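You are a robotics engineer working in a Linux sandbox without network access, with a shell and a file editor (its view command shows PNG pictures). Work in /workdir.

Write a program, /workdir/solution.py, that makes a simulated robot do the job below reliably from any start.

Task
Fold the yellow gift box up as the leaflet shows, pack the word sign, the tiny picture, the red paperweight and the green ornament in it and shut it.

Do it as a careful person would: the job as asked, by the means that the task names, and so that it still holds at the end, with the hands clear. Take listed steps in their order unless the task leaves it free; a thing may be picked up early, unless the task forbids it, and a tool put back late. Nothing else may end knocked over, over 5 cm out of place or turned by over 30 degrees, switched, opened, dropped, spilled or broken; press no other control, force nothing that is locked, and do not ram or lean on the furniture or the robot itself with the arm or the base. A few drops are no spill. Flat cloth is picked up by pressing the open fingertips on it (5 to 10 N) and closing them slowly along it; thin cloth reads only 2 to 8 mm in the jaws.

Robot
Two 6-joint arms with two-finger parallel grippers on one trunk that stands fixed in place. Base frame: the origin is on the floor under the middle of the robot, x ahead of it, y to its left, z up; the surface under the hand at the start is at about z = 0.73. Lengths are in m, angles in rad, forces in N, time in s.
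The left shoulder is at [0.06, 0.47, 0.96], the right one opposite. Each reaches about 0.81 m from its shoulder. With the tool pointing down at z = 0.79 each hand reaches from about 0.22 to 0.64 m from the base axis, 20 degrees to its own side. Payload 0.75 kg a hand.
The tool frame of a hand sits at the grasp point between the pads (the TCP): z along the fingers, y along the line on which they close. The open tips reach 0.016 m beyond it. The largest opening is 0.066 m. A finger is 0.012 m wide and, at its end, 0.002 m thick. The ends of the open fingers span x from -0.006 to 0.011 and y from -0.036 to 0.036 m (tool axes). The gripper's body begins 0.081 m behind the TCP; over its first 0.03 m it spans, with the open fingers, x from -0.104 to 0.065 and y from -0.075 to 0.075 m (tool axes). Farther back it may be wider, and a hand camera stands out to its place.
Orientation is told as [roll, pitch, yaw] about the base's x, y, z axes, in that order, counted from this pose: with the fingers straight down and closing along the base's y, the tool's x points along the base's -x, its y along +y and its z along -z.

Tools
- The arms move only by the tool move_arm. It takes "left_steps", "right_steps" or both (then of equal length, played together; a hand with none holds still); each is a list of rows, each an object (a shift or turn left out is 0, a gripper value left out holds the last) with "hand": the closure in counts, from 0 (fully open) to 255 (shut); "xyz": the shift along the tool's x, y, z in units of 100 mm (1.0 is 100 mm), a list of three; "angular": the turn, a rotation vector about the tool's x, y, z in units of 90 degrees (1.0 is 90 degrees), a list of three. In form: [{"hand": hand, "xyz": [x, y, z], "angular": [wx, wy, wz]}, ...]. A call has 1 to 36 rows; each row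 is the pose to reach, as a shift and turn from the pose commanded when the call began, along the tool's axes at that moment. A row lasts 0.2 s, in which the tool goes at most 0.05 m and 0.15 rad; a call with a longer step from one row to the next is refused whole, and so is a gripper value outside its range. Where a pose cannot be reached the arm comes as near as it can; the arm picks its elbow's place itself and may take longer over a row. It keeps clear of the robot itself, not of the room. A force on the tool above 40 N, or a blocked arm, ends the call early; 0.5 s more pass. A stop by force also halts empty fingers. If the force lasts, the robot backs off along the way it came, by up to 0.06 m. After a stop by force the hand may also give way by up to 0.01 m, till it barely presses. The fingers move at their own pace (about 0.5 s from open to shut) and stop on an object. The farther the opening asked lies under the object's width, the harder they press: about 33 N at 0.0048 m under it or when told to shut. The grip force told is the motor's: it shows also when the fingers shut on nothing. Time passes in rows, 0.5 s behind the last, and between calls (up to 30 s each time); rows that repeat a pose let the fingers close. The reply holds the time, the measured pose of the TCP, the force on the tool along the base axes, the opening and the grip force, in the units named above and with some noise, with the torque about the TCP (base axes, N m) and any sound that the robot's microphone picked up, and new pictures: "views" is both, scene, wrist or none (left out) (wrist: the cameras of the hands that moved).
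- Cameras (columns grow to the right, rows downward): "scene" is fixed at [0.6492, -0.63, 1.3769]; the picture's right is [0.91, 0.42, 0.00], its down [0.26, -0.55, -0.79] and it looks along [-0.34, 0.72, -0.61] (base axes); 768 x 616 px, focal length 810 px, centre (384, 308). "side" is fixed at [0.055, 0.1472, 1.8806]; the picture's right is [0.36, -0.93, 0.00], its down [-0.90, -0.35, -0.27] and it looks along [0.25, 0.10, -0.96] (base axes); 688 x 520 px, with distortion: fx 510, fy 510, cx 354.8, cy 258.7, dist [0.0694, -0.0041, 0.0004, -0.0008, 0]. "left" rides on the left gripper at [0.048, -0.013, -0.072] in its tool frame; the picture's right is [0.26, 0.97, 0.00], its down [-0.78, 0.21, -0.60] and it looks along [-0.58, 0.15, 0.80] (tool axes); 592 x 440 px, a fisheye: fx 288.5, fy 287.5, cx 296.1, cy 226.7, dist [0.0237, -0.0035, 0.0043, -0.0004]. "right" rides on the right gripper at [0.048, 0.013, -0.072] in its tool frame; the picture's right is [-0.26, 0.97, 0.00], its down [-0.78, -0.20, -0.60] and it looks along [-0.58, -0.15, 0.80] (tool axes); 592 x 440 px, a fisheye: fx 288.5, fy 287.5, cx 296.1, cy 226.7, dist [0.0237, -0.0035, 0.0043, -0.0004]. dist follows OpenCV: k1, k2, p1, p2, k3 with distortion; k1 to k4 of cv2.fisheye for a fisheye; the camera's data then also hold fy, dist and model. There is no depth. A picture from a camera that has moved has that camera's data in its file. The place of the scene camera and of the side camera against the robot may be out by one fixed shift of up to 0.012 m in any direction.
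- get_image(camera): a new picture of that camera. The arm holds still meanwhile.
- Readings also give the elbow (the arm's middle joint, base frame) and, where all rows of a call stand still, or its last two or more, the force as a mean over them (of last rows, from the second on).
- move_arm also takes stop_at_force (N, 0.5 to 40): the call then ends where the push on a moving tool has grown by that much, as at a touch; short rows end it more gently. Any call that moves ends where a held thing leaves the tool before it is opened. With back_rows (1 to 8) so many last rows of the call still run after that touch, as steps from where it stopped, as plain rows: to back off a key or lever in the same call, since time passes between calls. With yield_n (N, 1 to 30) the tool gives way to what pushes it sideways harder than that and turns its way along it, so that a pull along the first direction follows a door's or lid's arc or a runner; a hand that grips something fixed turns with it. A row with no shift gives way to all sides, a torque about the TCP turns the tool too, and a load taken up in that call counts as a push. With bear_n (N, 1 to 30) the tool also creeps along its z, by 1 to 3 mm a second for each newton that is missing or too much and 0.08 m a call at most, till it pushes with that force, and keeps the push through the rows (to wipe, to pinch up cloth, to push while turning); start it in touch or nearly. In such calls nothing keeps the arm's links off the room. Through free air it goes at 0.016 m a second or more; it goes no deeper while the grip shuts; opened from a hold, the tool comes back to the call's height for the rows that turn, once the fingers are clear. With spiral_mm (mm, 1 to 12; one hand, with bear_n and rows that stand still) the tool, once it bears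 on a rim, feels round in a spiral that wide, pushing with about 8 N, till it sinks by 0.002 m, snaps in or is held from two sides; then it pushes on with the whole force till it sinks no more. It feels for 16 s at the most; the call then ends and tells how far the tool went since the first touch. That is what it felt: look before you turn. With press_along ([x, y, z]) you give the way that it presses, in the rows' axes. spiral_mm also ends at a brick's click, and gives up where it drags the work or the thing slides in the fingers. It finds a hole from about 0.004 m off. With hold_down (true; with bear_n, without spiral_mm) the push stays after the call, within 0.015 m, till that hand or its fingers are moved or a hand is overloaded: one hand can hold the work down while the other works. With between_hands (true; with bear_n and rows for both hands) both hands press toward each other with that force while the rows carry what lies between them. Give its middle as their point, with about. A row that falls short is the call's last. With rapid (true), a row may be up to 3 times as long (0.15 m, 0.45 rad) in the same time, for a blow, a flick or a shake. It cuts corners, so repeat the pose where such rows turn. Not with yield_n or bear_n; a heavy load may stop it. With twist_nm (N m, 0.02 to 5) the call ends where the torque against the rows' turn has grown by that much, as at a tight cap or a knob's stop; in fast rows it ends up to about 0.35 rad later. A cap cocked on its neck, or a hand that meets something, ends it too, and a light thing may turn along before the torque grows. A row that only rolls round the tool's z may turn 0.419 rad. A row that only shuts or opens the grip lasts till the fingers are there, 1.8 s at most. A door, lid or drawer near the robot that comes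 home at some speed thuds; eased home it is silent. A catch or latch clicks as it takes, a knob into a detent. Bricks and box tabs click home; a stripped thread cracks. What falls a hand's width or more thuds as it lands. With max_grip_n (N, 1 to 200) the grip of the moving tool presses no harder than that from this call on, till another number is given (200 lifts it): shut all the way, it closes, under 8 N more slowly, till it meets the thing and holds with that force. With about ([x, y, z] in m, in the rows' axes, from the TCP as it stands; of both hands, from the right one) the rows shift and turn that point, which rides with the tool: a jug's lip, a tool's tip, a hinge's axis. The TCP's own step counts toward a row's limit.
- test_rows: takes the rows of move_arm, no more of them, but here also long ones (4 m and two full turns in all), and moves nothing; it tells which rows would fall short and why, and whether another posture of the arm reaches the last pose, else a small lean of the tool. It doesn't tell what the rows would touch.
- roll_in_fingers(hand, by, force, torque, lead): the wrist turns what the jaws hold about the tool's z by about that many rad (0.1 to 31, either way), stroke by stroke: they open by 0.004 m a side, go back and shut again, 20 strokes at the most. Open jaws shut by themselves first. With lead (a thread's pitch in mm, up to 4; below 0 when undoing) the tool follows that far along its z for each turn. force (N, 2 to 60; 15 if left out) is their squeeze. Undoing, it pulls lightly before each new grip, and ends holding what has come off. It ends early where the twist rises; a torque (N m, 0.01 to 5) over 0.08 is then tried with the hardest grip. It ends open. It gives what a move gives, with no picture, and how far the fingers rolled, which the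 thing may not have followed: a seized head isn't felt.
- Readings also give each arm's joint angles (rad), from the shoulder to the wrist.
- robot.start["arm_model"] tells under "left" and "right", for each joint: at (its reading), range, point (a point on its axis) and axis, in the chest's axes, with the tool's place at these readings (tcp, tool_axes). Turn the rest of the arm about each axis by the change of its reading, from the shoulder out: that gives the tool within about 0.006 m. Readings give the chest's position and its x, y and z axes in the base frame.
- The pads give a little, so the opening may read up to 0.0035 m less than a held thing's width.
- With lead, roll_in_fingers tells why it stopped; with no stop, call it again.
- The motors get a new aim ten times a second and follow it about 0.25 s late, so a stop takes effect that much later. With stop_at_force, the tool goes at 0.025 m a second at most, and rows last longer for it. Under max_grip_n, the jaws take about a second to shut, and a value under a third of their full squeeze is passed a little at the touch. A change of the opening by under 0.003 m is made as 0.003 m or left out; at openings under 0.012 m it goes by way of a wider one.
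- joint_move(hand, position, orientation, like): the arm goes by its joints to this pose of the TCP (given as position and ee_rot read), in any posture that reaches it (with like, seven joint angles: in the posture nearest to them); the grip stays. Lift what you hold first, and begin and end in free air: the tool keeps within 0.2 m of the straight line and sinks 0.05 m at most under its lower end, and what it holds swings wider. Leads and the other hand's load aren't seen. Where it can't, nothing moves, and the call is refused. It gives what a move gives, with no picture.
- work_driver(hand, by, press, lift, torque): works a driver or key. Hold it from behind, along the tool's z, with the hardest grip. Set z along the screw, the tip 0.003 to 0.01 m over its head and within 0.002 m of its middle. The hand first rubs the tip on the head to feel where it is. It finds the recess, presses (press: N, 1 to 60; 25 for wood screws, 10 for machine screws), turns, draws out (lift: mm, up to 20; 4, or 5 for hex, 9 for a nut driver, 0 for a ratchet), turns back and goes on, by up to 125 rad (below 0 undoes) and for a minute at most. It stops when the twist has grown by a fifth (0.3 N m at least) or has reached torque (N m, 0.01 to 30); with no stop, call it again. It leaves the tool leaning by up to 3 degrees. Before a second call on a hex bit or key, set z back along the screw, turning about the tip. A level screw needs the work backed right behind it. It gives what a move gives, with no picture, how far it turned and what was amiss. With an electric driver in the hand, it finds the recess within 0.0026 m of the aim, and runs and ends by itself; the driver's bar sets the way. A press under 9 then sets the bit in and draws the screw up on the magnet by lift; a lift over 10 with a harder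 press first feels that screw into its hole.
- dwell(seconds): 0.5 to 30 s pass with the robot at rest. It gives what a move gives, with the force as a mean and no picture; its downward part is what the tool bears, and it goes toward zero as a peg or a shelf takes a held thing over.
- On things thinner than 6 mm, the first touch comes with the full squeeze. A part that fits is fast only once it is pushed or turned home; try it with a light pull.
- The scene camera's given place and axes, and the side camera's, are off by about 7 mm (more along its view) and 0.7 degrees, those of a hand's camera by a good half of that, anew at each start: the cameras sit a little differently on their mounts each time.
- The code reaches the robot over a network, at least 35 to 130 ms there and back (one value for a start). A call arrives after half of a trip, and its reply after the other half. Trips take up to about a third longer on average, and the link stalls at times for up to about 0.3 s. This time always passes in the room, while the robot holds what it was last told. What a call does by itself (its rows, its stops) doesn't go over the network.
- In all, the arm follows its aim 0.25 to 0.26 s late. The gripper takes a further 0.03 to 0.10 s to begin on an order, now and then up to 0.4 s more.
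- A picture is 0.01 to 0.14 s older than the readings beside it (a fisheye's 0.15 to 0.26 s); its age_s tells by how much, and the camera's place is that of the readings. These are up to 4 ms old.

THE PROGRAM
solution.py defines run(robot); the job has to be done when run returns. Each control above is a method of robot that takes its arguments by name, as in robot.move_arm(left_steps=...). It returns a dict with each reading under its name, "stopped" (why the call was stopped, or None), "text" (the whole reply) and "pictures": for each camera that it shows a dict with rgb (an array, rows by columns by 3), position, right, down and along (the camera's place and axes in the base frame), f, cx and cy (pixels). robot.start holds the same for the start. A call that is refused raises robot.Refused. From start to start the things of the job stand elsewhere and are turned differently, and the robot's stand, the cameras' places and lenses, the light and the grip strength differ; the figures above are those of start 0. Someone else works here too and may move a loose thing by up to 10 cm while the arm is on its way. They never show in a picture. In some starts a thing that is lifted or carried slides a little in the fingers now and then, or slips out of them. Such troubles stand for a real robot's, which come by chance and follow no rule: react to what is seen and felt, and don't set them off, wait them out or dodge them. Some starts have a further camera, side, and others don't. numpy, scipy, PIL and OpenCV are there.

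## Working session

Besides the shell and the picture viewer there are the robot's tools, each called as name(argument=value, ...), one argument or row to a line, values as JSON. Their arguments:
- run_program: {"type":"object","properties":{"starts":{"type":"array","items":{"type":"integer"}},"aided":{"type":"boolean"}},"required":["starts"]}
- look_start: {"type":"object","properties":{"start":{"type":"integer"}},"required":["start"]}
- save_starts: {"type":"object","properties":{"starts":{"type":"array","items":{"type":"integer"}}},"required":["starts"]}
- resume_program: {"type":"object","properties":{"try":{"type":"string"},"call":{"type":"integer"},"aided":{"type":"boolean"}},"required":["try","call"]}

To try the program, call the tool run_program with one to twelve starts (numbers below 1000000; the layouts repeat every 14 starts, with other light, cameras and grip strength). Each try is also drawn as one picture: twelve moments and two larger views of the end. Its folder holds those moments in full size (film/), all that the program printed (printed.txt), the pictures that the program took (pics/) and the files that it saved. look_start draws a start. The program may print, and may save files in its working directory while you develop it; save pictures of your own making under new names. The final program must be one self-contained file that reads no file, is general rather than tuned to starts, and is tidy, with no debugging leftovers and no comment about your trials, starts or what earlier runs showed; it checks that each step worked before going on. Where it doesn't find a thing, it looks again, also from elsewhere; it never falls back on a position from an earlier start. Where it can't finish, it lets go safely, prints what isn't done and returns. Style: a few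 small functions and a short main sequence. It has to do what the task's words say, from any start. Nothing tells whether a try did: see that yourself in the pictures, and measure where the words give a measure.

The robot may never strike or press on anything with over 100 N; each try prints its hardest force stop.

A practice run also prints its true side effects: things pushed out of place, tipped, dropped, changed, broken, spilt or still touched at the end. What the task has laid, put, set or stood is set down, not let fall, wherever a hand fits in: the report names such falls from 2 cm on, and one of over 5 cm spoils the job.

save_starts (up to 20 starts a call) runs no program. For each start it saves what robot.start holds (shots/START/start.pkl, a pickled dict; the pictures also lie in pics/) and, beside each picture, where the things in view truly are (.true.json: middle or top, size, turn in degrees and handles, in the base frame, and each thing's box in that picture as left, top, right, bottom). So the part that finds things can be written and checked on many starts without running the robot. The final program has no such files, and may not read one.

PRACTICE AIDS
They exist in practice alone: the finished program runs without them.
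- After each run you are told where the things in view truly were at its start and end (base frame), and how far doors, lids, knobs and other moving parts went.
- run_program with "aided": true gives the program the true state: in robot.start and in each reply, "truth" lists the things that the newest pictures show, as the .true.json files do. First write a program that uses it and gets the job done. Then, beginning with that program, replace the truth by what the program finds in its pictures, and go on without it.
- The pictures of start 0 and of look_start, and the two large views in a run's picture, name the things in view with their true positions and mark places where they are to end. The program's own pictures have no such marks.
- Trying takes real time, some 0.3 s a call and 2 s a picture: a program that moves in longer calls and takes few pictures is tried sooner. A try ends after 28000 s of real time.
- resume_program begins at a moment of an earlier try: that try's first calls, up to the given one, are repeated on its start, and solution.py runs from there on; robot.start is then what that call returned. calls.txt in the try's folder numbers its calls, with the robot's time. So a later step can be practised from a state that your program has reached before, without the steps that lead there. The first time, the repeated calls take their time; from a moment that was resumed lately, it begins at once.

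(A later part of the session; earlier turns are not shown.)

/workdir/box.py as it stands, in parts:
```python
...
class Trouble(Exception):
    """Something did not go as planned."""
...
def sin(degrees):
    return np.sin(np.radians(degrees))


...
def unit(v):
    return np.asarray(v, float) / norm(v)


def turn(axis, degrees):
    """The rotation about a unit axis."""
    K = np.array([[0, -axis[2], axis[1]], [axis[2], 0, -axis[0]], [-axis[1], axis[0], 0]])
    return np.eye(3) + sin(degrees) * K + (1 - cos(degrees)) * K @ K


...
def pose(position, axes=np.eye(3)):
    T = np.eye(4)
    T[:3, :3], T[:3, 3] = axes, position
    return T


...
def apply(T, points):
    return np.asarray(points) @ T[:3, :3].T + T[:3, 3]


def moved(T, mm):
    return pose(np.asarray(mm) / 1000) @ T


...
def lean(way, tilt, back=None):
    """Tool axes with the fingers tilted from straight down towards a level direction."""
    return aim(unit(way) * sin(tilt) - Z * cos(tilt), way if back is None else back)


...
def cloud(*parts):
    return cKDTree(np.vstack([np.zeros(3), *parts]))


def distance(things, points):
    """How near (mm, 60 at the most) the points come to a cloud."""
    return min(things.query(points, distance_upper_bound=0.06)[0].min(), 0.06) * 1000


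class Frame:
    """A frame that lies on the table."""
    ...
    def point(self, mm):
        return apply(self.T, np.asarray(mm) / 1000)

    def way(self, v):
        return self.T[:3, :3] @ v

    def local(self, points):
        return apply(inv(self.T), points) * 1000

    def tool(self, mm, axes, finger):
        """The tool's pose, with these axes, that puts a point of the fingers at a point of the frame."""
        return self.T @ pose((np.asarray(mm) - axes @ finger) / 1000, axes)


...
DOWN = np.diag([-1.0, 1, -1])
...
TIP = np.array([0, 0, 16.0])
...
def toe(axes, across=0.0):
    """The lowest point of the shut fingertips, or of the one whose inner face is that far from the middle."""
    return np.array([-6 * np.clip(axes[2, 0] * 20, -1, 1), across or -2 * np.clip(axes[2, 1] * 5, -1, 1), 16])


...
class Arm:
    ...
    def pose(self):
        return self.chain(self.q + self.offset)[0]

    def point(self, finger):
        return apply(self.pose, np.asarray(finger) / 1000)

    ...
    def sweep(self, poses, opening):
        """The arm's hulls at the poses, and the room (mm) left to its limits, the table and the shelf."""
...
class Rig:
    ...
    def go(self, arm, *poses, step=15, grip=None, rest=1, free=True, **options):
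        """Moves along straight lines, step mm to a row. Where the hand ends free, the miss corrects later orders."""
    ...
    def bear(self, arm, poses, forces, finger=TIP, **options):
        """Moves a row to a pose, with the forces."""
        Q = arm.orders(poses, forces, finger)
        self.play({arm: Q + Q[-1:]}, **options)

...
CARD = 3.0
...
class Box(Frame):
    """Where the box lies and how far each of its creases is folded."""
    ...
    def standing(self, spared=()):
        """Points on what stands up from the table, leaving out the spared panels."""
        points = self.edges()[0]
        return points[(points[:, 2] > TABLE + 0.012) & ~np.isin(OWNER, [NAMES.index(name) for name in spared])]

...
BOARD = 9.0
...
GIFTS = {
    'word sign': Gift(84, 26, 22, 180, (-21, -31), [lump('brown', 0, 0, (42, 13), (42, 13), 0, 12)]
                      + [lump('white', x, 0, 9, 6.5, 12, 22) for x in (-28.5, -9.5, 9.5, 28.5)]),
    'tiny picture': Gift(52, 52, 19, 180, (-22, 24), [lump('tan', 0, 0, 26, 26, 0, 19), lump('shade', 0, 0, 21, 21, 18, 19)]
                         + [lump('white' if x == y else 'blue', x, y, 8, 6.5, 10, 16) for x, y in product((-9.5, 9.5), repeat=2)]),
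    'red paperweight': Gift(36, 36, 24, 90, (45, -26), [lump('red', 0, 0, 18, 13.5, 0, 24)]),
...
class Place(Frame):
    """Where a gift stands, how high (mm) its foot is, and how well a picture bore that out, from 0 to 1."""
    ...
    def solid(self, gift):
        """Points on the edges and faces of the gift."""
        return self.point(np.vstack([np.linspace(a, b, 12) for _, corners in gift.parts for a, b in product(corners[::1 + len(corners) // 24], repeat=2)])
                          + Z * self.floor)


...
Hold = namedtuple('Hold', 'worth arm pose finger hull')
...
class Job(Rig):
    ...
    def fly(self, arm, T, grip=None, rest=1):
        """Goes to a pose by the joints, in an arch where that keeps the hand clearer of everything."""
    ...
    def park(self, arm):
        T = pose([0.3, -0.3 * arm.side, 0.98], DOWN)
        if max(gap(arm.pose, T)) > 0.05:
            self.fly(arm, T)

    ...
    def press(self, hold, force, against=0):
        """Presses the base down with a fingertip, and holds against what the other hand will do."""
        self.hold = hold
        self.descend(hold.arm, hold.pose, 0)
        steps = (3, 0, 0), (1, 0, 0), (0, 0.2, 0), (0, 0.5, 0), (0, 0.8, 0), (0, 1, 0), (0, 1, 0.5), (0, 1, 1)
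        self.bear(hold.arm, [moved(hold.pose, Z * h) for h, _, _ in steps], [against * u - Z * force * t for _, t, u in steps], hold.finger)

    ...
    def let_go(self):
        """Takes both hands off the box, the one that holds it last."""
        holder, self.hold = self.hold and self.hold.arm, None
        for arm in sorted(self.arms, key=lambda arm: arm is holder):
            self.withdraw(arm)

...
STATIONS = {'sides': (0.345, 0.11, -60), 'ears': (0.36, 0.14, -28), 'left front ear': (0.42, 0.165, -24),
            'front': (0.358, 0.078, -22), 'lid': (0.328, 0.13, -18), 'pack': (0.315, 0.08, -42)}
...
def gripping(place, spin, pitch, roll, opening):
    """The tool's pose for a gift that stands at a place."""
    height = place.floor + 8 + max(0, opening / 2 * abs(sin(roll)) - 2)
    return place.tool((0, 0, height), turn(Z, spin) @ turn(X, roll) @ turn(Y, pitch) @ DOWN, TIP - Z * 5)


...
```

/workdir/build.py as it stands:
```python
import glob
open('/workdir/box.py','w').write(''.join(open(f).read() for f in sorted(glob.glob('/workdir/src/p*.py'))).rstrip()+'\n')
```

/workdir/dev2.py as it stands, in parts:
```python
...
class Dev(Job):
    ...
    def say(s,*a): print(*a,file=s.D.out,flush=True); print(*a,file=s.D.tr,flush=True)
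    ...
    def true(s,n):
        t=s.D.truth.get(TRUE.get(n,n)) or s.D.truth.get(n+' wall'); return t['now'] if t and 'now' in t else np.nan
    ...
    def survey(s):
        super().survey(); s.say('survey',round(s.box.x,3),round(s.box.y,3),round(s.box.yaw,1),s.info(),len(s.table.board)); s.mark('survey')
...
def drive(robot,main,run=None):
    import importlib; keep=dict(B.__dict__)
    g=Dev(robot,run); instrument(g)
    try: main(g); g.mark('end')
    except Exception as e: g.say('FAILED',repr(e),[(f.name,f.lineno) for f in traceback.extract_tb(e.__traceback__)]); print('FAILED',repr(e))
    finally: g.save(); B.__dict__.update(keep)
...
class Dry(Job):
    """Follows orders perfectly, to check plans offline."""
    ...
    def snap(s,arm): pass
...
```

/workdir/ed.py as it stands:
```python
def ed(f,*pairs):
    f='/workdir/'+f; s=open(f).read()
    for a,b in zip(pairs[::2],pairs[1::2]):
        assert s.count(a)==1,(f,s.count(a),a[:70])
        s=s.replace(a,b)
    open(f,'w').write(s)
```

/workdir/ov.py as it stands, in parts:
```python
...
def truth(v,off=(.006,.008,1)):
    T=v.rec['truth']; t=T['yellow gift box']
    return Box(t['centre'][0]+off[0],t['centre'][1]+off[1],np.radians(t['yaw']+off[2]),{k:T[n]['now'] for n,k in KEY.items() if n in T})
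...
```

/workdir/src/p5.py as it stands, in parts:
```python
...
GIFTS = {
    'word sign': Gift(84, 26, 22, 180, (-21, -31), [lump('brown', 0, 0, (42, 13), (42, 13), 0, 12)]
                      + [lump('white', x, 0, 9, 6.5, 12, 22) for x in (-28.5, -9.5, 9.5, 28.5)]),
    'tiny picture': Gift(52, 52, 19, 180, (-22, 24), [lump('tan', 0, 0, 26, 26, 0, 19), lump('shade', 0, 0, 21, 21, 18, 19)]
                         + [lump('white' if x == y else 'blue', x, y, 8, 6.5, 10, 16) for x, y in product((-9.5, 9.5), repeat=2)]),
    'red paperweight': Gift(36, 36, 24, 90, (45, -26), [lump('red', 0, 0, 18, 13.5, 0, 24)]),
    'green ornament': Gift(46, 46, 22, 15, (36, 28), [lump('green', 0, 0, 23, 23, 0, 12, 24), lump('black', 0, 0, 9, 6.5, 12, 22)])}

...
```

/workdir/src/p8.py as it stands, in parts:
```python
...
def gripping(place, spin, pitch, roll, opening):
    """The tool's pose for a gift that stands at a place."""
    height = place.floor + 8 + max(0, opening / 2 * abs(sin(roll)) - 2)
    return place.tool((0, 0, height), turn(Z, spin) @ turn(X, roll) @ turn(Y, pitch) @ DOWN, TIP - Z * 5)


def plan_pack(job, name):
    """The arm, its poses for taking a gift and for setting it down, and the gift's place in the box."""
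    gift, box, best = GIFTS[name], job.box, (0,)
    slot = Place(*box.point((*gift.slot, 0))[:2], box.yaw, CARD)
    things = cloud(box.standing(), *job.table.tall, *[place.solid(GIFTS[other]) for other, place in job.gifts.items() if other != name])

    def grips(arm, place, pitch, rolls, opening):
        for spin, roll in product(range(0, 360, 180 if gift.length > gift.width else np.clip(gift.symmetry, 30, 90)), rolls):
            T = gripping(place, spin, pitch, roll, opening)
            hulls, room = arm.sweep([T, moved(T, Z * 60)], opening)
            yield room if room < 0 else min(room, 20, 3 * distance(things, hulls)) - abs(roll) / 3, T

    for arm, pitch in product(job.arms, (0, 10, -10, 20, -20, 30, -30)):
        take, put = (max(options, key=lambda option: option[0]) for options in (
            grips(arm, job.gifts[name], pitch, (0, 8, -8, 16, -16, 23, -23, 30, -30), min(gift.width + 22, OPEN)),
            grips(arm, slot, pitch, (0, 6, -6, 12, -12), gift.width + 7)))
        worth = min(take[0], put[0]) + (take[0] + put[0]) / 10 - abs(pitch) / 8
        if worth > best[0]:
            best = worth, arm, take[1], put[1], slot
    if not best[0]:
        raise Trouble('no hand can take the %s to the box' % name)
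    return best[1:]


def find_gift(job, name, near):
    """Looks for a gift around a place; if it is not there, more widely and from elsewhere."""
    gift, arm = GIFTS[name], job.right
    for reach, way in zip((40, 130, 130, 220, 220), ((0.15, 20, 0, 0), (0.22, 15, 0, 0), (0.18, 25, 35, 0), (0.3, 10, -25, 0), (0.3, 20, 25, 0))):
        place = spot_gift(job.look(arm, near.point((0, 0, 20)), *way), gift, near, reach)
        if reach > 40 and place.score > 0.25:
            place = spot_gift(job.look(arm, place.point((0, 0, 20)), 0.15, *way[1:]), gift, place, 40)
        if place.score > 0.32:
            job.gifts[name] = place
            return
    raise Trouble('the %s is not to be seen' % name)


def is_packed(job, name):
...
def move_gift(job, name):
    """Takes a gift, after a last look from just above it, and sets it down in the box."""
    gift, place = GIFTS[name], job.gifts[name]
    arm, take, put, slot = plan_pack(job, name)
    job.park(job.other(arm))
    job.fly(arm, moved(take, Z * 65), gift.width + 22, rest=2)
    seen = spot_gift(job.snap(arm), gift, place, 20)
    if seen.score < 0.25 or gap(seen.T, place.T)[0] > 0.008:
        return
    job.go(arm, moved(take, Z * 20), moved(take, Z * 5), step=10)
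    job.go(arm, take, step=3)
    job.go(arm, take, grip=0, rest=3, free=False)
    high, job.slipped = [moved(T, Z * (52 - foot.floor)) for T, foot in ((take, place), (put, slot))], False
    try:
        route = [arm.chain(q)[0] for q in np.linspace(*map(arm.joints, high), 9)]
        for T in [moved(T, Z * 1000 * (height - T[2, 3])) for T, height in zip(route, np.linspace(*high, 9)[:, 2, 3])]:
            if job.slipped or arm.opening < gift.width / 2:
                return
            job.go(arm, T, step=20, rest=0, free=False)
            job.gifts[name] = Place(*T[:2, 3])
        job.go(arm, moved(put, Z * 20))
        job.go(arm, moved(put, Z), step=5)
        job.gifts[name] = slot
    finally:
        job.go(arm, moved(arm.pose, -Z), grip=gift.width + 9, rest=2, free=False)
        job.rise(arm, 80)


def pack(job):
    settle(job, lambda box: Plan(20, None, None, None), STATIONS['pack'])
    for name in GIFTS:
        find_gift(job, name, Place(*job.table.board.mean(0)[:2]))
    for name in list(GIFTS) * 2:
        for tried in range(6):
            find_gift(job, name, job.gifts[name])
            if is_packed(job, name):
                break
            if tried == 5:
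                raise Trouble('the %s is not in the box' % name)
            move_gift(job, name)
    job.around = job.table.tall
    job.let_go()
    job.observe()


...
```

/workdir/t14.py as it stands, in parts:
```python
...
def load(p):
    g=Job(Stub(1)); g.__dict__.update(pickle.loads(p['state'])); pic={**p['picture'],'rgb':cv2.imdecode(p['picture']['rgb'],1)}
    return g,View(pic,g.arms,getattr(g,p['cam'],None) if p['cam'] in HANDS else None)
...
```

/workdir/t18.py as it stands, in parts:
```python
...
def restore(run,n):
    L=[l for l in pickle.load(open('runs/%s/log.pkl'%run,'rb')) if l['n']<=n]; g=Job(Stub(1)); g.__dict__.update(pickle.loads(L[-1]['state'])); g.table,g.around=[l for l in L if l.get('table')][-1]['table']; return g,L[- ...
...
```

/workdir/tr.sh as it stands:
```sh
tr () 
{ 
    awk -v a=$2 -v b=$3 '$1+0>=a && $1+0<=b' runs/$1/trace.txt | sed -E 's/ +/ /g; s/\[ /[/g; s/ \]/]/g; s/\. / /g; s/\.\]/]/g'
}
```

```bash
cd /workdir; export OMP_NUM_THREADS=1; cat > t20.py <<'E'
from t18 import *
def clearance(T, opening, points):
    x, y, z = np.abs(apply(inv(T), points) * 1000 - TIP).T
    above=(apply(inv(T), points)[:,2]*1000-16)
    t = np.clip(-above / 64, 0, 1)
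    return np.max([x - 6 - 21*t, y - opening/2 - 2 - 26*t, above, opening/2 - y], 0).min()
job,l=restore('079_start5',728); box=job.box
def table(slots):
    done=[]
    for name,s in zip(GIFTS,slots):
        gift=GIFTS[name]; slot=Place(*box.point((*s,0))[:2],box.yaw,CARD); P=np.vstack([box.standing()]+done); o=''
        for spin in range(0,360,180 if gift.length>gift.width else int(np.clip(gift.symmetry,30,90))):
            best=[]
            for pitch in (0,10,-10,20,-20,30,-30):
                T=gripping(slot,spin,pitch,0,gift.width+7)
                if job.right.sweep([T,moved(T,Z*60)],gift.width+7)[1]>5: best.append((round(clearance(T,gift.width+9,P)),pitch))
            if best: o+=' %d:%d/%d'%(spin,*max(best,key=lambda b:b[0]-abs(b[1])/20))
        print(name[:9],s,o); done.append(slot.solid(gift))
table([(-21,-31),(-22,24),(45,-26),(36,28)]); print()
table([(-21,-33),(-28,22),(45,-32),(35,20)]); print()
table([(-21,-35),(-32,19),(45,-33),(33,20)])
E
python3 t20.py
```

```text
word sign (-21, -31)  0:-2/0 180:-3/-10
tiny pict (-22, 24)  90:11/-20 270:11/20
red paper (45, -26)  0:-2/0 90:-2/0 180:-2/0 270:-2/0
green orn (36, 28)  60:-4/-20 90:-4/-10 120:-2/-10 150:-4/-20 240:-4/20 270:-4/10 300:-2/10 330:-4/20

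word sign (-21, -33)  0:-4/0 180:-5/-10
tiny pict (-28, 22)  90:6/-20 270:6/20
red paper (45, -32)  0:-8/0 90:-2/0 180:-8/0 270:-2/0
green orn (35, 20)  60:0/-10 90:0/-10 120:-1/-10 150:-1/-10 240:0/10 270:0/10 300:-1/10 330:-1/10

word sign (-21, -35)  0:-6/0 180:-7/-10
tiny pict (-32, 19)  90:3/-20
red paper (45, -33)  0:-8/0 90:-2/0 180:-8/0 270:-2/0
green orn (33, 20)  60:0/-10 90:2/-10 120:1/-10 150:1/-10 240:0/10 270:2/10 300:1/10 330:1/10
```

```bash
cd /workdir; export OMP_NUM_THREADS=1; cat >> t20.py <<'E'
print('search')
from scipy.optimize import differential_evolution
W=box.local(box.standing()); b0=Frame(0,0,0); W=b0.point(W)
S={n:b0.local(Place(0,0,0,CARD).solid(g))[::2] for n,g in GIFTS.items()}
opts={'word sign':[(0,0)],'tiny picture':[(90,-20),(90,-10)],'red paperweight':[(0,0),(90,0)],'green ornament':[(s,-10) for s in (60,75,90,105,120,135,150)]}
def score(v,loud=False):
    done=[]; out=[]
    for (n,g),s in zip(GIFTS.items(),v.reshape(4,2)):
        slot=Place(s[0]/1e3,s[1]/1e3,0,CARD); P=np.vstack([W]+done); mine=S[n]+(*s,0)
        c,o=max((clearance(gripping(slot,sp,p,0,g.width+7),g.width+9,P),sp) for sp,p in opts[n])
        gapm=min([cKDTree(b0.local(d)[:,:2]).query(mine[:,:2])[0].min() for d in done]+[20])
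        zone=min(65-np.abs(mine[:,0]).max(),mine[:,1].min()+52,57-mine[:,1].max())
        out+=[c,gapm-3,zone+2]; done.append(b0.point(mine))
        if loud: print(n,s.round(),round(c,1),o,round(gapm,1),round(zone,1))
    return -min(out)-0.02*np.minimum(out,6).sum()
r=differential_evolution(score,[(-25,-15),(-38,-22),(-38,-18),(12,32),(38,47),(-34,-18),(28,42),(14,34)],maxiter=25,popsize=8,seed=1,polish=False); score(r.x,True)
E
time python3 t20.py | sed -n '/search/,$p'
```

```text
search
word sign [-21. -25.] 4.3 0 20 1.6
tiny picture [-32.  27.] 4.8 90 12.5 4.2
red paperweight [ 45. -19.] 5.4 0 6.7 1.7
green ornament [36. 31.] 4.3 90 9.1 2.6
real	0m13.698s
user	0m13.637s
sys	0m0.028s
```

```bash
cd /workdir; export OMP_NUM_THREADS=1; python3 - <<'E'
from ed import ed
ed('src/p5.py','180, (-21, -31)','180, (-21, -26)','180, (-22, 24)','180, (-30, 26)','90, (45, -26)','90, (45, -20)','15, (36, 28)','15, (36, 30)')
ed('src/p8.py','''def plan_pack(job, name):''','''def clearance(T, opening, points):
    """How far (mm) the points stay outside the fingers; below zero if they are in the way."""
    x, y, z = (apply(inv(T), points) * 1000 - TIP).T
    up = np.clip(-z / 64, 0, 1)
    return np.max([np.abs(x) - 6 - 21 * up, np.abs(y) - opening / 2 - 2 - 26 * up, opening / 2 - np.abs(y), z], 0).min()


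def plan_pack(job, name):''','''            yield room if room < 0 else min(room, 20, 3 * distance(things, hulls)) - abs(roll) / 3, T
''','''            if room > 0:
                room = min(room, 20, 3 * distance(things, hulls), 12 + 1.5 * clearance(T, opening, things.data)) - abs(roll) / 3
            yield room, T
''')
E
python3 build.py; time python3 t9.py "g.box=Box(*STATIONS['pack'],{'front':89,'top':80,'inner':99,'left side':88,'right side':88,'left front ear':90,'right front ear':90,'left back ear':97,'right back ear':97,'back':6,'lid':4,'tuck':62,'left wing':98,'right wing':98}); pack(g); print(); shut(g)" "[0,2,3,4,5,6,7,8,9,10,11,13]" 2>&1 | sed -E 's/ +/ /g; s/\[ /[/g; s/\. / /g' | cut -c1-420
```

```text
0: 0.315 0.080 -42 ;sign l [0.4 -0.4 -0.9] [-0 1 -0.2 -0.5 -0.2 -0.8];FAILED Trouble('the right hand has no free way') [('f', 21), ('<module>', 1), ('pack', 1581), ('find', 12), ('look', 975), ('fly', 892)]
 calls 24 near 60 t 1
2: 0.315 0.080 -42 ;sign r [0.3 0.4 -0.9] [-0 -1 0 -0.2 0 -1 ];pict r [0.5 0.2 -0.9] [-1 0 0.1 -0.1 0.5 -0.9];pape r [0.1 0.1 -1 ] [0 1 0 0 0 -1.];orna r [-0 0.2 -1 ] [0.9 0.5 0.1 0 0.2 -1 ];
 0.315 0.080 -42 24l; !! hands 8 ['shut_lid', 'tuck_in', 'fly', 'go']
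 !! hands 8 ['shut_lid', 'tuck_in', 'fly', 'go']
 calls 154 near 8 t 16
3: 0.315 0.080 -42 ;sign r [0.2 0.2 -1 ] [0 1 0 0 0 -1.];pict r [0.3 0.2 -0.9] [-1 0 0.1 -0.1 0.3 -0.9];pape r [0 0 -1.] [0 1 0 0 0 -1.];orna r [-0.1 0.2 -1 ] [0.9 0.5 0.1 0 0.2 -1 ];
 0.315 0.080 -42 24l; !! hands 8 ['shut_lid', 'tuck_in', 'fly', 'go']
 !! hands 8 ['shut_lid', 'tuck_in', 'fly', 'go']
 calls 154 near 8 t 15
4: 0.315 0.080 -42 ;FAILED Trouble('no hand can take the word sign to the box') [('f', 21), ('<module>', 1), ('pack', 1586), ('move_gift', 1550), ('plan_pack', 16), ('plan_pack', 1524)]
 calls 5 near 60 t 1
5: 0.315 0.080 -42 ;sign r [0 0 -1.] [0 1 0 0 0 -1.];pict r [-0 -0.3 -0.9] [-1 0 0.1 -0.1 0.3 -0.9];pape r [0 0 -1.] [0 1 0 0 0 -1.];orna r [0 0.2 -1 ] [0.9 0.5 0.1 0 0.2 -1 ];
 0.315 0.080 -42 24l; !! hands 8 ['shut_lid', 'tuck_in', 'fly', 'go']
 !! hands 8 ['shut_lid', 'tuck_in', 'fly', 'go']
 calls 154 near 8 t 16
6: 0.315 0.080 -42 ;sign r [0.2 0.2 -1 ] [0 1 0 0 0 -1.];pict r [0.3 0.2 -0.9] [-1 0 0.1 -0.1 0.3 -0.9];pape r [0 0 -1.] [0 1 0 0 0 -1.];orna r [-0.1 0.2 -1 ] [0.9 0.5 0.1 0 0.2 -1 ];
 0.315 0.080 -42 24l; !! hands 8 ['shut_lid', 'tuck_in', 'fly', 'go']
 !! hands 8 ['shut_lid', 'tuck_in', 'fly', 'go']
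 calls 154 near 8 t 14
7: 0.315 0.080 -42 ;sign l [0.4 -0.3 -0.9] [-0 1 -0.2 -0.5 -0.2 -0.8];FAILED Trouble('the right hand has no free way') [('f', 21), ('<module>', 1), ('pack', 1581), ('find', 12), ('look', 975), ('fly', 892)]
 calls 24 near 60 t 1
8: 0.315 0.080 -42 ;sign r [0.3 0.2 -0.9] [0 1 0 0 0 -1.];pict r [0.3 0.1 -0.9] [-1 0 0.1 -0.1 0.3 -0.9];pape r [0 0 -1.] [0 1 0 0 0 -1.];orna r [-0 0.2 -1 ] [0.9 0.5 0.1 0 0.2 -1 ];
 0.315 0.080 -42 24l; !! hands 8 ['shut_lid', 'tuck_in', 'fly', 'go']
 !! hands 8 ['shut_lid', 'tuck_in', 'fly', 'go']
 calls 154 near 8 t 15
9: 0.315 0.080 -42 ;sign r [0.3 0.4 -0.9] [0 1 0 0 0 -1.];pict r [0.4 0.3 -0.9] [-1 0 0.1 -0.1 0.5 -0.9];pape r [0 0 -1.] [0 1 0 0 0 -1.];orna r [-0.1 0.2 -1 ] [0.9 0.5 0.1 0 0.2 -1 ];
 0.315 0.080 -42 24l; !! hands 8 ['shut_lid', 'tuck_in', 'fly', 'go']
 !! hands 8 ['shut_lid', 'tuck_in', 'fly', 'go']
 calls 154 near 8 t 15
10: 0.315 0.080 -42 ;FAILED Trouble('no hand can take the word sign to the box') [('f', 21), ('<module>', 1), ('pack', 1586), ('move_gift', 1550), ('plan_pack', 16), ('plan_pack', 1524)]
 calls 5 near 60 t 1
11: 0.315 0.080 -42 ;sign r [0.2 0.2 -1 ] [0 1 0 0 0 -1.];pict r [0.3 0.2 -0.9] [-1 0 0.1 -0.1 0.3 -0.9];pape r [0 0 -1.] [0 1 0 0 0 -1.];orna r [-0 0.2 -1 ] [0.9 0.5 0.1 0 0.2 -1 ];
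 0.315 0.080 -42 24l; !! hands 8 ['shut_lid', 'tuck_in', 'fly', 'go']
 !! hands 8 ['shut_lid', 'tuck_in', 'fly', 'go']
 calls 154 near 8 t 16
13: 0.315 0.080 -42 ;sign r [0.2 0.2 -1 ] [0 1 0 0 0 -1.];pict r [0.3 0.2 -0.9] [-1 0 0.1 -0.1 0.3 -0.9];pape r [0 0 -1.] [0 1 0 0 0 -1.];orna r [-0.1 0.1 -1 ] [0.9 0.5 0.1 0 0.2 -1 ];
 0.315 0.080 -42 24l; !! hands 8 ['shut_lid', 'tuck_in', 'fly', 'go']
 !! hands 8 ['shut_lid', 'tuck_in', 'fly', 'go']
 calls 154 near 8 t 15
real	1m16.189s
user	2m3.908s
sys	0m0.203s
```

```bash
cd /workdir; export OMP_NUM_THREADS=1; cat > t21.py <<'E'
from dev2 import *
import json,glob
ANG={'front':89,'top':80,'inner':99,'left side':88,'right side':88,'left front ear':90,'right front ear':90,'left back ear':97,'right back ear':97,'back':6,'lid':4,'tuck':62,'left wing':98,'right wing':98}
def setup(n):
    job=Dry(n); job.box=Box(*STATIONS['pack'],ANG)
    for fn in sorted(glob.glob('shots/%d/pics/*.true.json'%n)):
        J=json.load(open(fn)); J=J if isinstance(J,list) else J.get('things',J)
        for x in J:
            if x['name'] in GIFTS: job.gifts[x['name']]=Place(x['centre'][0]+.004,x['centre'][1]+.004,x['yaw'],BOARD,1)
    return job
if __name__=='__main__':
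  for n in (0,2,3,4,5,6,7,8,9,10,11,13): print(n,[(round(p.x,2),round(p.y,2),round(p.yaw)%180) for p in map(setup(n).gifts.get,GIFTS)])
  for n in (0,4,7,10):
    job=setup(n); name='word sign'; gift,box=GIFTS[name],job.box; slot = Place(*box.point((*gift.slot, 0))[:2], box.yaw, CARD); print(n)
    things = cloud(box.standing(), *job.table.tall, *[place.solid(GIFTS[other]) for other, place in job.gifts.items() if other != name])
    for what,place,op in (('take',job.gifts[name],48),('put',slot,33))[:1+(n==0)]:
      for spin in (0,180):
        o=''
        for pitch in (-45,-40,-30,-20,-10,0,10,20,30,40,45):
            best=(-99,0,0)
            for roll in (0,8,-8,16,-16,23,-23,30,-30):
                T=gripping(place,spin,pitch,roll,op); h,room=job.right.sweep([T,moved(T,Z*60)],op)
                if room>0:
                    w=min(room,20,3*distance(things,h),12+1.5*clearance(T,op,things.data))-abs(roll)/3
                    if w>best[0]: best=(w,roll,room)
            o+=' %9s'%('%.0f/%d/%.0f'%best if best[0]>-99 else '-')
        print(what,'%3d'%spin,o)
E
python3 t21.py
```

```text
0 [(0.52, -0.03, 148), (0.6, -0.1, 134), (0.46, -0.11, 156), (0.53, -0.17, 122)]
2 [(0.57, -0.01, 122), (0.61, -0.11, 108), (0.48, -0.05, 130), (0.52, -0.14, 96)]
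3 [(0.52, -0.06, 139), (0.59, -0.13, 125), (0.45, -0.12, 147), (0.51, -0.19, 113)]
4 [(0.6, -0.03, 116), (0.63, -0.13, 102), (0.51, -0.06, 124), (0.54, -0.15, 90)]
5 [(0.45, -0.22, 101), (0.46, -0.32, 87), (0.35, -0.22, 109), (0.36, -0.32, 75)]
6 [(0.52, -0.04, 144), (0.59, -0.11, 130), (0.45, -0.11, 152), (0.52, -0.17, 118)]
7 [(0.51, -0.02, 148), (0.59, -0.08, 134), (0.44, -0.09, 156), (0.52, -0.15, 122)]
8 [(0.55, -0.05, 127), (0.59, -0.14, 113), (0.46, -0.09, 135), (0.51, -0.17, 101)]
9 [(0.56, -0.02, 138), (0.62, -0.1, 124), (0.48, -0.08, 146), (0.54, -0.16, 112)]
10 [(0.61, -0.04, 124), (0.65, -0.14, 110), (0.52, -0.09, 132), (0.57, -0.17, 98)]
11 [(0.54, -0.07, 132), (0.6, -0.15, 118), (0.46, -0.12, 140), (0.51, -0.2, 106)]
13 [(0.51, -0.05, 147), (0.58, -0.12, 133), (0.44, -0.13, 155), (0.52, -0.19, 121)]
0
take   0   10/30/24  12/23/23  15/16/22  15/16/26  15/16/26  15/16/21  12/23/26  10/30/23   -8/30/2         -         -
take 180          -         -  -8/-30/2 10/-30/23 12/-23/26 15/-16/21 15/-16/26 15/-16/26 15/-16/22  7/-16/12   1/-16/6
put   0          -         -         -     0/8/3    2/8/19   11/0/11   10/0/20    3/0/24    7/0/24    3/0/16     1/0/2
put 180     1/0/16    2/0/20    7/0/24    3/0/24   10/0/18     2/0/2         -         -         -         -         -
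4
take   0          -         -         -         -         -         -   -4/30/6   -5/30/5         -         -         -
take 180          -         -         -  -5/-30/5  -4/-30/6         -         -         -         -         -         -
7
take   0    9/30/19  11/23/18  12/23/29  15/16/22  15/16/22  12/23/33  12/23/24  10/30/23   -8/30/2         -         -
take 180          -         -  -8/-30/2 10/-30/23 12/-23/24 12/-23/33 15/-16/22 15/-16/22 12/-23/29  1/-23/18  -1/-23/7
10
take   0          -         -         -         -         -   -4/30/6   -5/30/5         -         -         -         -
take 180          -         -         -         -  -5/-30/5  -4/-30/6         -         -         -         -         -
```

```bash
cd /workdir; python3 lg.py 079 2,9,0 move_gift | cut -c1-700; . ./tr.sh; grep -n "move_gift word" runs/079_start2/log.txt
```

```text
--- start 2
move_gift word sign@855 find_gift word sign 0.44 f9 err(-4 -3) in box (244 45 164) call 865
move_gift word sign@865 find_gift word sign 0.48 f3 err(-2 1) in box (-20 -24 179) call 886 find_gift tiny picture 0.50 f9 err(-4 -4) in box (346 47 152) call 888
move_gift tiny picture@888 !!no hand can take the tiny picture to the box [('move_gift', 1532) FAILED Trouble('no hand can take the tiny picture to the box') [('drive', 96), ('main', 4), ('pack', 1568), ('w', 70), ('move_gift', 1532), ('plan_pack', 1506)]
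--- start 9

--- start 0

120:== move_gift word sign: call 855, 2696 s, real 3016 (moves 2571 pics 119)
122:== move_gift word sign: call 865, 2724 s, real 3051 (moves 2602 pics 121)
```

```bash
cd /workdir; . ./tr.sh; tr 079_start2 856 885 | cut -c1-125
```

```text
856 r r32 [253.3 110.7 100.8] [243.2 70.3 76.6] F [-1 -9 3] o 48.1 g 0.1 miss [-2.4 1.5 0.7]
858 r r10 [254.4 112.4 48.1] [244.3 72.5 23.9] F [-2 -10 7] o 47.7 g 0.2 miss [-1.3 3.4 7.9]
859 r r6 [254.9 113.5 47] [244.7 74.6 22.7] F [-2 -10 12] o 47.0 g 0.1 miss [-0.9 4.8 11.7]
860 r r6 [249.2 85.4 15.2] F [-2 -3 4] o 0.0 g 19.8 miss [-1.5 -3.4 -7.6]
861 r r5 [253.9 103.9 32.4] [247.1 75.5 15.3] F [-2 -9 12] o 33.8 g 0.1 miss [1.3 4.1 9.5]
862 r r1 [253.9 104.4 32.7] [247.2 75.5 15.4] F [-1 -7 8] o 34.4 g 0.0 miss [0 0.3 0.2]
863 r r7 [255.2 101.9 105.3] [248.4 72.3 88] F [1 3 -6] o 34.9 g 0.2 miss [1.2 -2.4 -7.1]
864 r r32 [216.7 45 100.5] [282.4 37.5 101.2] F [1 8 -5] o 66.1 g 0.1 miss [2.2 -3.1 -2.8]
866 r r24 [251.9 69.3 88.9] [239.7 24.7 75.5] F [-1 -18 0] o 48.1 g 0.0 miss [1.3 0.8 0.3]
868 r r10 [248.5 68.8 26.8] [236 24.2 13.6] F [-0 -1 3] o 48.1 g 0.1 miss [-2.1 0.3 -1.6]
869 r r3 [249.8 69.4 24.2] [237.4 24.9 10.8] F [-0 2 4] o 48.1 g 0.0 miss [-0.8 0.9 0.7]
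870 r r6 [246.6 58 20.8] [240.7 37 14.4] F [0 0 6] o 22.7 g 25.2 miss [-0.7 1.2 0.8]
871 r r5 [246.2 54.3 61.2] [241.8 38.8 56.6] F [-0 8 -6] o 16.7 g 25.0 miss [-0.4 0.3 -1]
872 r r4 [211.6 52.2 61.7] [207.7 36.5 57.6] F [-1 -12 2] o 16.7 g 24.4 miss [0.8 0.7 0.5]
873 r r4 [176.3 47.8 61] [172.9 31.8 57.5] F [1 -5 2] o 16.7 g 24.8 miss [0.8 0.9 0.8]
874 r r4 [141.2 41.7 60.1] [138.3 25.5 57] F [-0 3 1] o 16.7 g 25.4 miss [0.5 1.5 0.7]
875 r r4 [108.4 32.1 60.4] [106.1 15.7 58] F [2 -11 1] o 16.7 g 24.4 miss [1.8 0.7 1.9]
876 r r4 [75.3 21.1 58.9] [73.5 4.6 57] F [3 -17 1] o 16.7 g 24.9 miss [2 0.4 1.3]
877 r r4 [42.4 8.9 58.1] [41.3 -7.7 56.8] F [5 -18 2] o 16.7 g 24.9 miss [1.6 0.9 1.4]
878 r r4 [10.3 -5.6 58] [9.6 -22.3 57.3] F [2 -8 2] o 16.7 g 24.8 miss [0.9 0.8 2.1]
879 r r4 [-18.7 -19.8 57.6] [-18.8 -36.5 57.3] F [5 -12 1] o 16.7 g 24.7 miss [2.1 2.5 2.5]
880 r r6 [-18.4 -23 24] [-18.4 -39.7 23.9] F [6 -18 1] o 16.7 g 25.1 miss [2.3 -0.5 -2.1]
881 r r5 [-20.6 -18.2 14.3] [-20.6 -34.9 14] F [5 -16 6] o 16.7 g 24.7 miss [0.2 4.2 7.1]
882 r r5 [-20.8 -7.9 12.9] [-20.8 -42.6 12.2] F [6 -18 2] o 34.7 g 0.0 miss [-0.1 1.2 -0.6]
883 r r1 [-21.1 -6.7 13] [-21.1 -41.4 12.1] F [1 -2 2] o 34.7 g 0.1 miss [-0.3 1.1 -0]
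884 r r8 [-19.1 -8.3 91.8] [-19.2 -43 91] F [-2 3 -6] o 34.7 g 0.1 miss [1.6 -0.5 -1.2]
885 r r26 [-38.7 -79.9 102.1] [23.4 -57.7 102.2] F [-5 12 -3] o 65.9 g 0.1 miss [-1 1.7 -1.6]
```

```bash
cd /workdir; export OMP_NUM_THREADS=1; python3 - <<'E'
from ed import ed
ed('src/p8.py','''    return place.tool((0, 0, height), turn(Z, spin) @ turn(X, roll) @ turn(Y, pitch) @ DOWN, TIP - Z * 5)
''','''    aside = turn(Z, spin) @ Y * -10 * sin(roll)
    return place.tool(aside + Z * height, turn(Z, spin) @ turn(X, roll) @ turn(Y, pitch) @ DOWN, TIP - Z * 5)
''','''    """The arm, its poses for taking a gift and for setting it down, and the gift's place in the box."""
    gift, box, best = GIFTS[name], job.box, (0,)''','''    """The arm, if any, its poses for taking a gift and for setting it down, and the gift's place in the box."""
    gift, box, best = GIFTS[name], job.box, (0, None, None, None, None)''',
"(0, 8, -8, 16, -16, 23, -23, 30, -30)","(0, 8, -8, 14, -14, 19, -19)",
"+ (take[0] + put[0]) / 10 - abs(pitch) / 8\n","+ (take[0] + put[0]) / 10 - abs(pitch) / 8 - 12 * (arm is job.left)\n",
'''    if not best[0]:
        raise Trouble('no hand can take the %s to the box' % name)
    return best[1:]
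''','''    return best[1:]


def draw_nearer(job, name):
    """Drags a gift a little way towards the right shoulder, with a fingertip on its nearer end."""
    gift, place, arm = GIFTS[name], job.gifts[name], job.right
    ends = [place.point((s * (gift.length - gift.width) / 2, 0, place.floor + gift.height)) for s in (1, -1)]
    end = min(ends, key=lambda end: norm(end - arm.shoulder))
    outward = unit((end - arm.shoulder) * (1, 1, 0))
    R = lean(outward, 45)
    T = pose(end + (outward * 4 - R @ toe(R)) / 1000, R)
    job.press(Hold(0, arm, T, toe(R), None), 6)
    job.bear(arm, [moved(T, -outward * mm) for mm in range(0, 48, 4)], [-Z * 6 - outward * 2] * 12, toe(R))
    job.let_go()
    job.gifts[name] = Place(*(place.point((0, 0, 0)) - outward * 0.025)[:2])
''','''    gift, arm = GIFTS[name], job.right
    for reach''','''    gift, arm = GIFTS[name], job.right
    job.park(job.left)
    for reach''','''    arm, take, put, slot = plan_pack(job, name)
''','''    arm, take, put, slot = plan_pack(job, name)
    if not arm:
        return draw_nearer(job, name)
''','for tried in range(6):\n            find_gift','for tried in range(9):\n            find_gift','if tried == 5:','if tried == 8:')
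ed('dev2.py',"'move_gift',","'move_gift','draw_nearer',")
E
python3 build.py; cat > solution.py <<'E'
import sys; sys.path.insert(0,'/workdir')
from dev2 import *
from t21 import ANG
def main(job):
    job.survey(); real=job.box
    for name in GIFTS: B.find_gift(job, name, Place(*job.table.board.mean(0)[:2]))
    name='word sign'
    for k in range(4):
        job.box=Box(*STATIONS['pack'],ANG); r=plan_pack(job,name); job.box=real
        t=job.D.truth[name]; job.say(t['centre'],t['yaw'],t['tilt'],r[0] and (r[0].name,(job.gifts[name].T[:3,:3].T@r[1][:3,2]).round(2)))
        if r[0]: break
        B.draw_nearer(job,name); B.find_gift(job,name,job.gifts[name])
    if r[0]:
        arm,take=r[:2]; job.fly(arm, moved(take, Z * 65), 48, rest=2)
        job.go(arm, moved(take, Z * 20), moved(take, Z * 5), step=10)
        job.go(arm, take, step=3)
        job.go(arm, take, grip=0, rest=3, free=False); job.go(arm,moved(take,Z*45)); job.snap(arm); t=job.D.truth[name]; job.say('lifted',t['centre'],t['yaw'],t['tilt'],arm.opening)
def run(robot): drive(robot,main)
E
```

```text
(no output)
```

run_program(
  starts=[10,2],
  aided=true,
)

```text
start 10: the program ran to its end; ended at 194 s after 76 calls; force stops 0; side effects: gift sign is still touched; picture: runs/089_start10/film.png
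truly, at the start (base frame, m): yellow gift box middle [0.384, 0.079, 0.731], turned -34.0 degrees; word sign middle [0.606, -0.049, 0.75], turned -56.0 degrees; yellow gift box inside top [0.385, 0.08, 0.733], turned -34.0 degrees; tiny picture middle [0.65, -0.141, 0.748], turned -70.0 degrees; red paperweight middle [0.516, -0.092, 0.751], turned -48.0 degrees; green ornament middle [0.561, -0.176, 0.75], turned -82.0 degrees; yellow gift box left back ear middle [0.346, 0.211, 0.731], turned to 0.0 degrees (shut 90.0, open 0.0); yellow gift box back wall middle [0.434, 0.154, 0.731], turned to -0.0 degrees (shut 90.0, open 0.0); yellow gift box left side middle [0.296, 0.137, 0.731], turned to 0.0 degrees (shut 90.0, open 0.0); yellow gift box left lid wing middle [0.403, 0.28, 0.731], turned to 0.0 degrees (shut 90.0, open 0.0); yellow gift box lid middle [0.481, 0.225, 0.731], turned to 0.0 degrees (shut 90.0, open 0.0); yellow gift box right back ear middle [0.52, 0.095, 0.731], turned to 0.0 degrees (shut 90.0, open 0.0); yellow gift box left front ear middle [0.246, 0.061, 0.731], turned to 0.0 degrees (shut 90.0, open 0.0); yellow gift box front wall middle [0.334, 0.004, 0.731], turned to -0.0 degrees (shut 90.0, open 0.0); yellow gift box right side middle [0.471, 0.02, 0.731], turned to 0.0 degrees (shut 90.0, open 0.0); yellow gift box right lid wing middle [0.562, 0.174, 0.731], turned to 0.0 degrees (shut 90.0, open 0.0)
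truly, at the end (base frame, m): yellow gift box middle [0.384, 0.079, 0.731], turned -34.0 degrees; word sign middle [0.575, -0.073, 0.792], turned -68.0 degrees; yellow gift box inside top [0.385, 0.08, 0.733], turned -34.0 degrees; tiny picture middle [0.65, -0.141, 0.748], turned -70.0 degrees; red paperweight middle [0.516, -0.092, 0.751], turned -48.0 degrees; green ornament middle [0.561, -0.176, 0.75], turned -82.0 degrees; gift board middle [0.581, -0.108, 0.734], turned -62.0 degrees; yellow gift box right side middle [0.471, 0.02, 0.731], turned to 0.0 degrees (shut 90.0, open 0.0); yellow gift box right front ear middle [0.42, -0.055, 0.731], turned to 0.0 degrees (shut 90.0, open 0.0); yellow gift box right back ear middle [0.52, 0.095, 0.731], turned to 0.0 degrees (shut 90.0, open 0.0); yellow gift box right lid wing middle [0.562, 0.174, 0.731], turned to 0.0 degrees (shut 90.0, open 0.0); yellow gift box front wall middle [0.334, 0.004, 0.731], turned to -0.0 degrees (shut 90.0, open 0.0); yellow gift box wall top middle [0.321, -0.015, 0.731], turned to -0.0 degrees (shut 90.0, open 0.0); yellow gift box left lid wing middle [0.403, 0.28, 0.731], turned to 0.0 degrees (shut 90.0, open 0.0); yellow gift box left back ear middle [0.346, 0.211, 0.731], turned to 0.0 degrees (shut 90.0, open 0.0); yellow gift box inner wall middle [0.308, -0.034, 0.731], turned to 0.0 degrees (shut 90.0, open 0.0)
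truly, parts that move: yellow gift box left back ear turns from 90 (shut) to 0 (open) degrees: 0 at the start, 0 to 0 on the way, 0 at the end; yellow gift box back wall turns from 90 (shut) to 0 (open) degrees: -0 at the start, -0 to -0 on the way, -0 at the end; yellow gift box left side turns from 90 (shut) to 0 (open) degrees: 0 at the start, 0 to 0 on the way, 0 at the end; yellow gift box left lid wing turns from 90 (shut) to 0 (open) degrees: 0 at the start, 0 to 0 on the way, 0 at the end; yellow gift box lid turns from 90 (shut) to 0 (open) degrees: 0 at the start, 0 to 0 on the way, 0 at the end; yellow gift box right back ear turns from 90 (shut) to 0 (open) degrees: 0 at the start, 0 to 0 on the way, 0 at the end; yellow gift box left front ear turns from 90 (shut) to 0 (open) degrees: 0 at the start, 0 to 0 on the way, 0 at the end; yellow gift box front wall turns from 90 (shut) to 0 (open) degrees: -0 at the start, -0 to -0 on the way, -0 at the end

start 2: the program ran to its end; ended at 196 s after 76 calls; force stops 0; side effects: gift sign is still touched; picture: runs/089_start2/film.png
truly, at the start (base frame, m): yellow gift box middle [0.311, 0.103, 0.731], turned -35.0 degrees; word sign middle [0.566, -0.016, 0.75], turned -58.0 degrees; yellow gift box inside top [0.312, 0.104, 0.733], turned -35.0 degrees; tiny picture middle [0.607, -0.11, 0.748], turned -72.0 degrees; red paperweight middle [0.474, -0.056, 0.751], turned -50.0 degrees; green ornament middle [0.516, -0.141, 0.75], turned -84.0 degrees; yellow gift box back wall middle [0.363, 0.177, 0.731], turned to -0.0 degrees (shut 90.0, open 0.0); yellow gift box lid middle [0.412, 0.246, 0.731], turned to 0.0 degrees (shut 90.0, open 0.0); yellow gift box right back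 ear middle [0.448, 0.116, 0.731], turned to 0.0 degrees (shut 90.0, open 0.0); yellow gift box right lid wing middle [0.491, 0.193, 0.731], turned to 0.0 degrees (shut 90.0, open 0.0); yellow gift box left back ear middle [0.277, 0.237, 0.731], turned to 0.0 degrees (shut 90.0, open 0.0); yellow gift box right side middle [0.397, 0.042, 0.731], turned to 0.0 degrees (shut 90.0, open 0.0); yellow gift box left lid wing middle [0.335, 0.303, 0.731], turned to 0.0 degrees (shut 90.0, open 0.0); yellow gift box left side middle [0.225, 0.164, 0.731], turned to 0.0 degrees (shut 90.0, open 0.0); yellow gift box lid flap middle [0.459, 0.312, 0.731], turned to 0.0 degrees (shut 90.0, open 0.0); yellow gift box right front ear middle [0.344, -0.032, 0.731], turned to 0.0 degrees (shut 90.0, open 0.0)
truly, at the end (base frame, m): yellow gift box middle [0.311, 0.103, 0.731], turned -35.0 degrees; word sign middle [0.537, -0.039, 0.797], turned -71.0 degrees; yellow gift box inside top [0.312, 0.104, 0.733], turned -35.0 degrees; tiny picture middle [0.607, -0.11, 0.748], turned -72.0 degrees; red paperweight middle [0.474, -0.056, 0.751], turned -50.0 degrees; green ornament middle [0.516, -0.141, 0.75], turned -84.0 degrees; gift board middle [0.539, -0.074, 0.734], turned -64.0 degrees; yellow gift box right side middle [0.397, 0.042, 0.731], turned to 0.0 degrees (shut 90.0, open 0.0); yellow gift box right back ear middle [0.448, 0.116, 0.731], turned to 0.0 degrees (shut 90.0, open 0.0); yellow gift box right front ear middle [0.344, -0.032, 0.731], turned to 0.0 degrees (shut 90.0, open 0.0); yellow gift box left lid wing middle [0.335, 0.303, 0.731], turned to 0.0 degrees (shut 90.0, open 0.0); yellow gift box right lid wing middle [0.491, 0.193, 0.731], turned to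 0.0 degrees (shut 90.0, open 0.0); yellow gift box left back ear middle [0.277, 0.237, 0.731], turned to 0.0 degrees (shut 90.0, open 0.0); yellow gift box lid middle [0.412, 0.246, 0.731], turned to 0.0 degrees (shut 90.0, open 0.0); yellow gift box back wall middle [0.363, 0.177, 0.731], turned to -0.0 degrees (shut 90.0, open 0.0); yellow gift box left side middle [0.225, 0.164, 0.731], turned to 0.0 degrees (shut 90.0, open 0.0)
truly, parts that move: yellow gift box back wall turns from 90 (shut) to 0 (open) degrees: -0 at the start, -0 to -0 on the way, -0 at the end; yellow gift box lid turns from 90 (shut) to 0 (open) degrees: 0 at the start, 0 to 0 on the way, 0 at the end; yellow gift box right back ear turns from 90 (shut) to 0 (open) degrees: 0 at the start, 0 to 0 on the way, 0 at the end; yellow gift box right lid wing turns from 90 (shut) to 0 (open) degrees: 0 at the start, 0 to 0 on the way, 0 at the end; yellow gift box left back ear turns from 90 (shut) to 0 (open) degrees: 0 at the start, 0 to 0 on the way, 0 at the end; yellow gift box right side turns from 90 (shut) to 0 (open) degrees: 0 at the start, 0 to 0 on the way, 0 at the end; yellow gift box left lid wing turns from 90 (shut) to 0 (open) degrees: 0 at the start, 0 to 0 on the way, 0 at the end; yellow gift box left side turns from 90 (shut) to 0 (open) degrees: 0 at the start, 0 to 0 on the way, 0 at the end
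```

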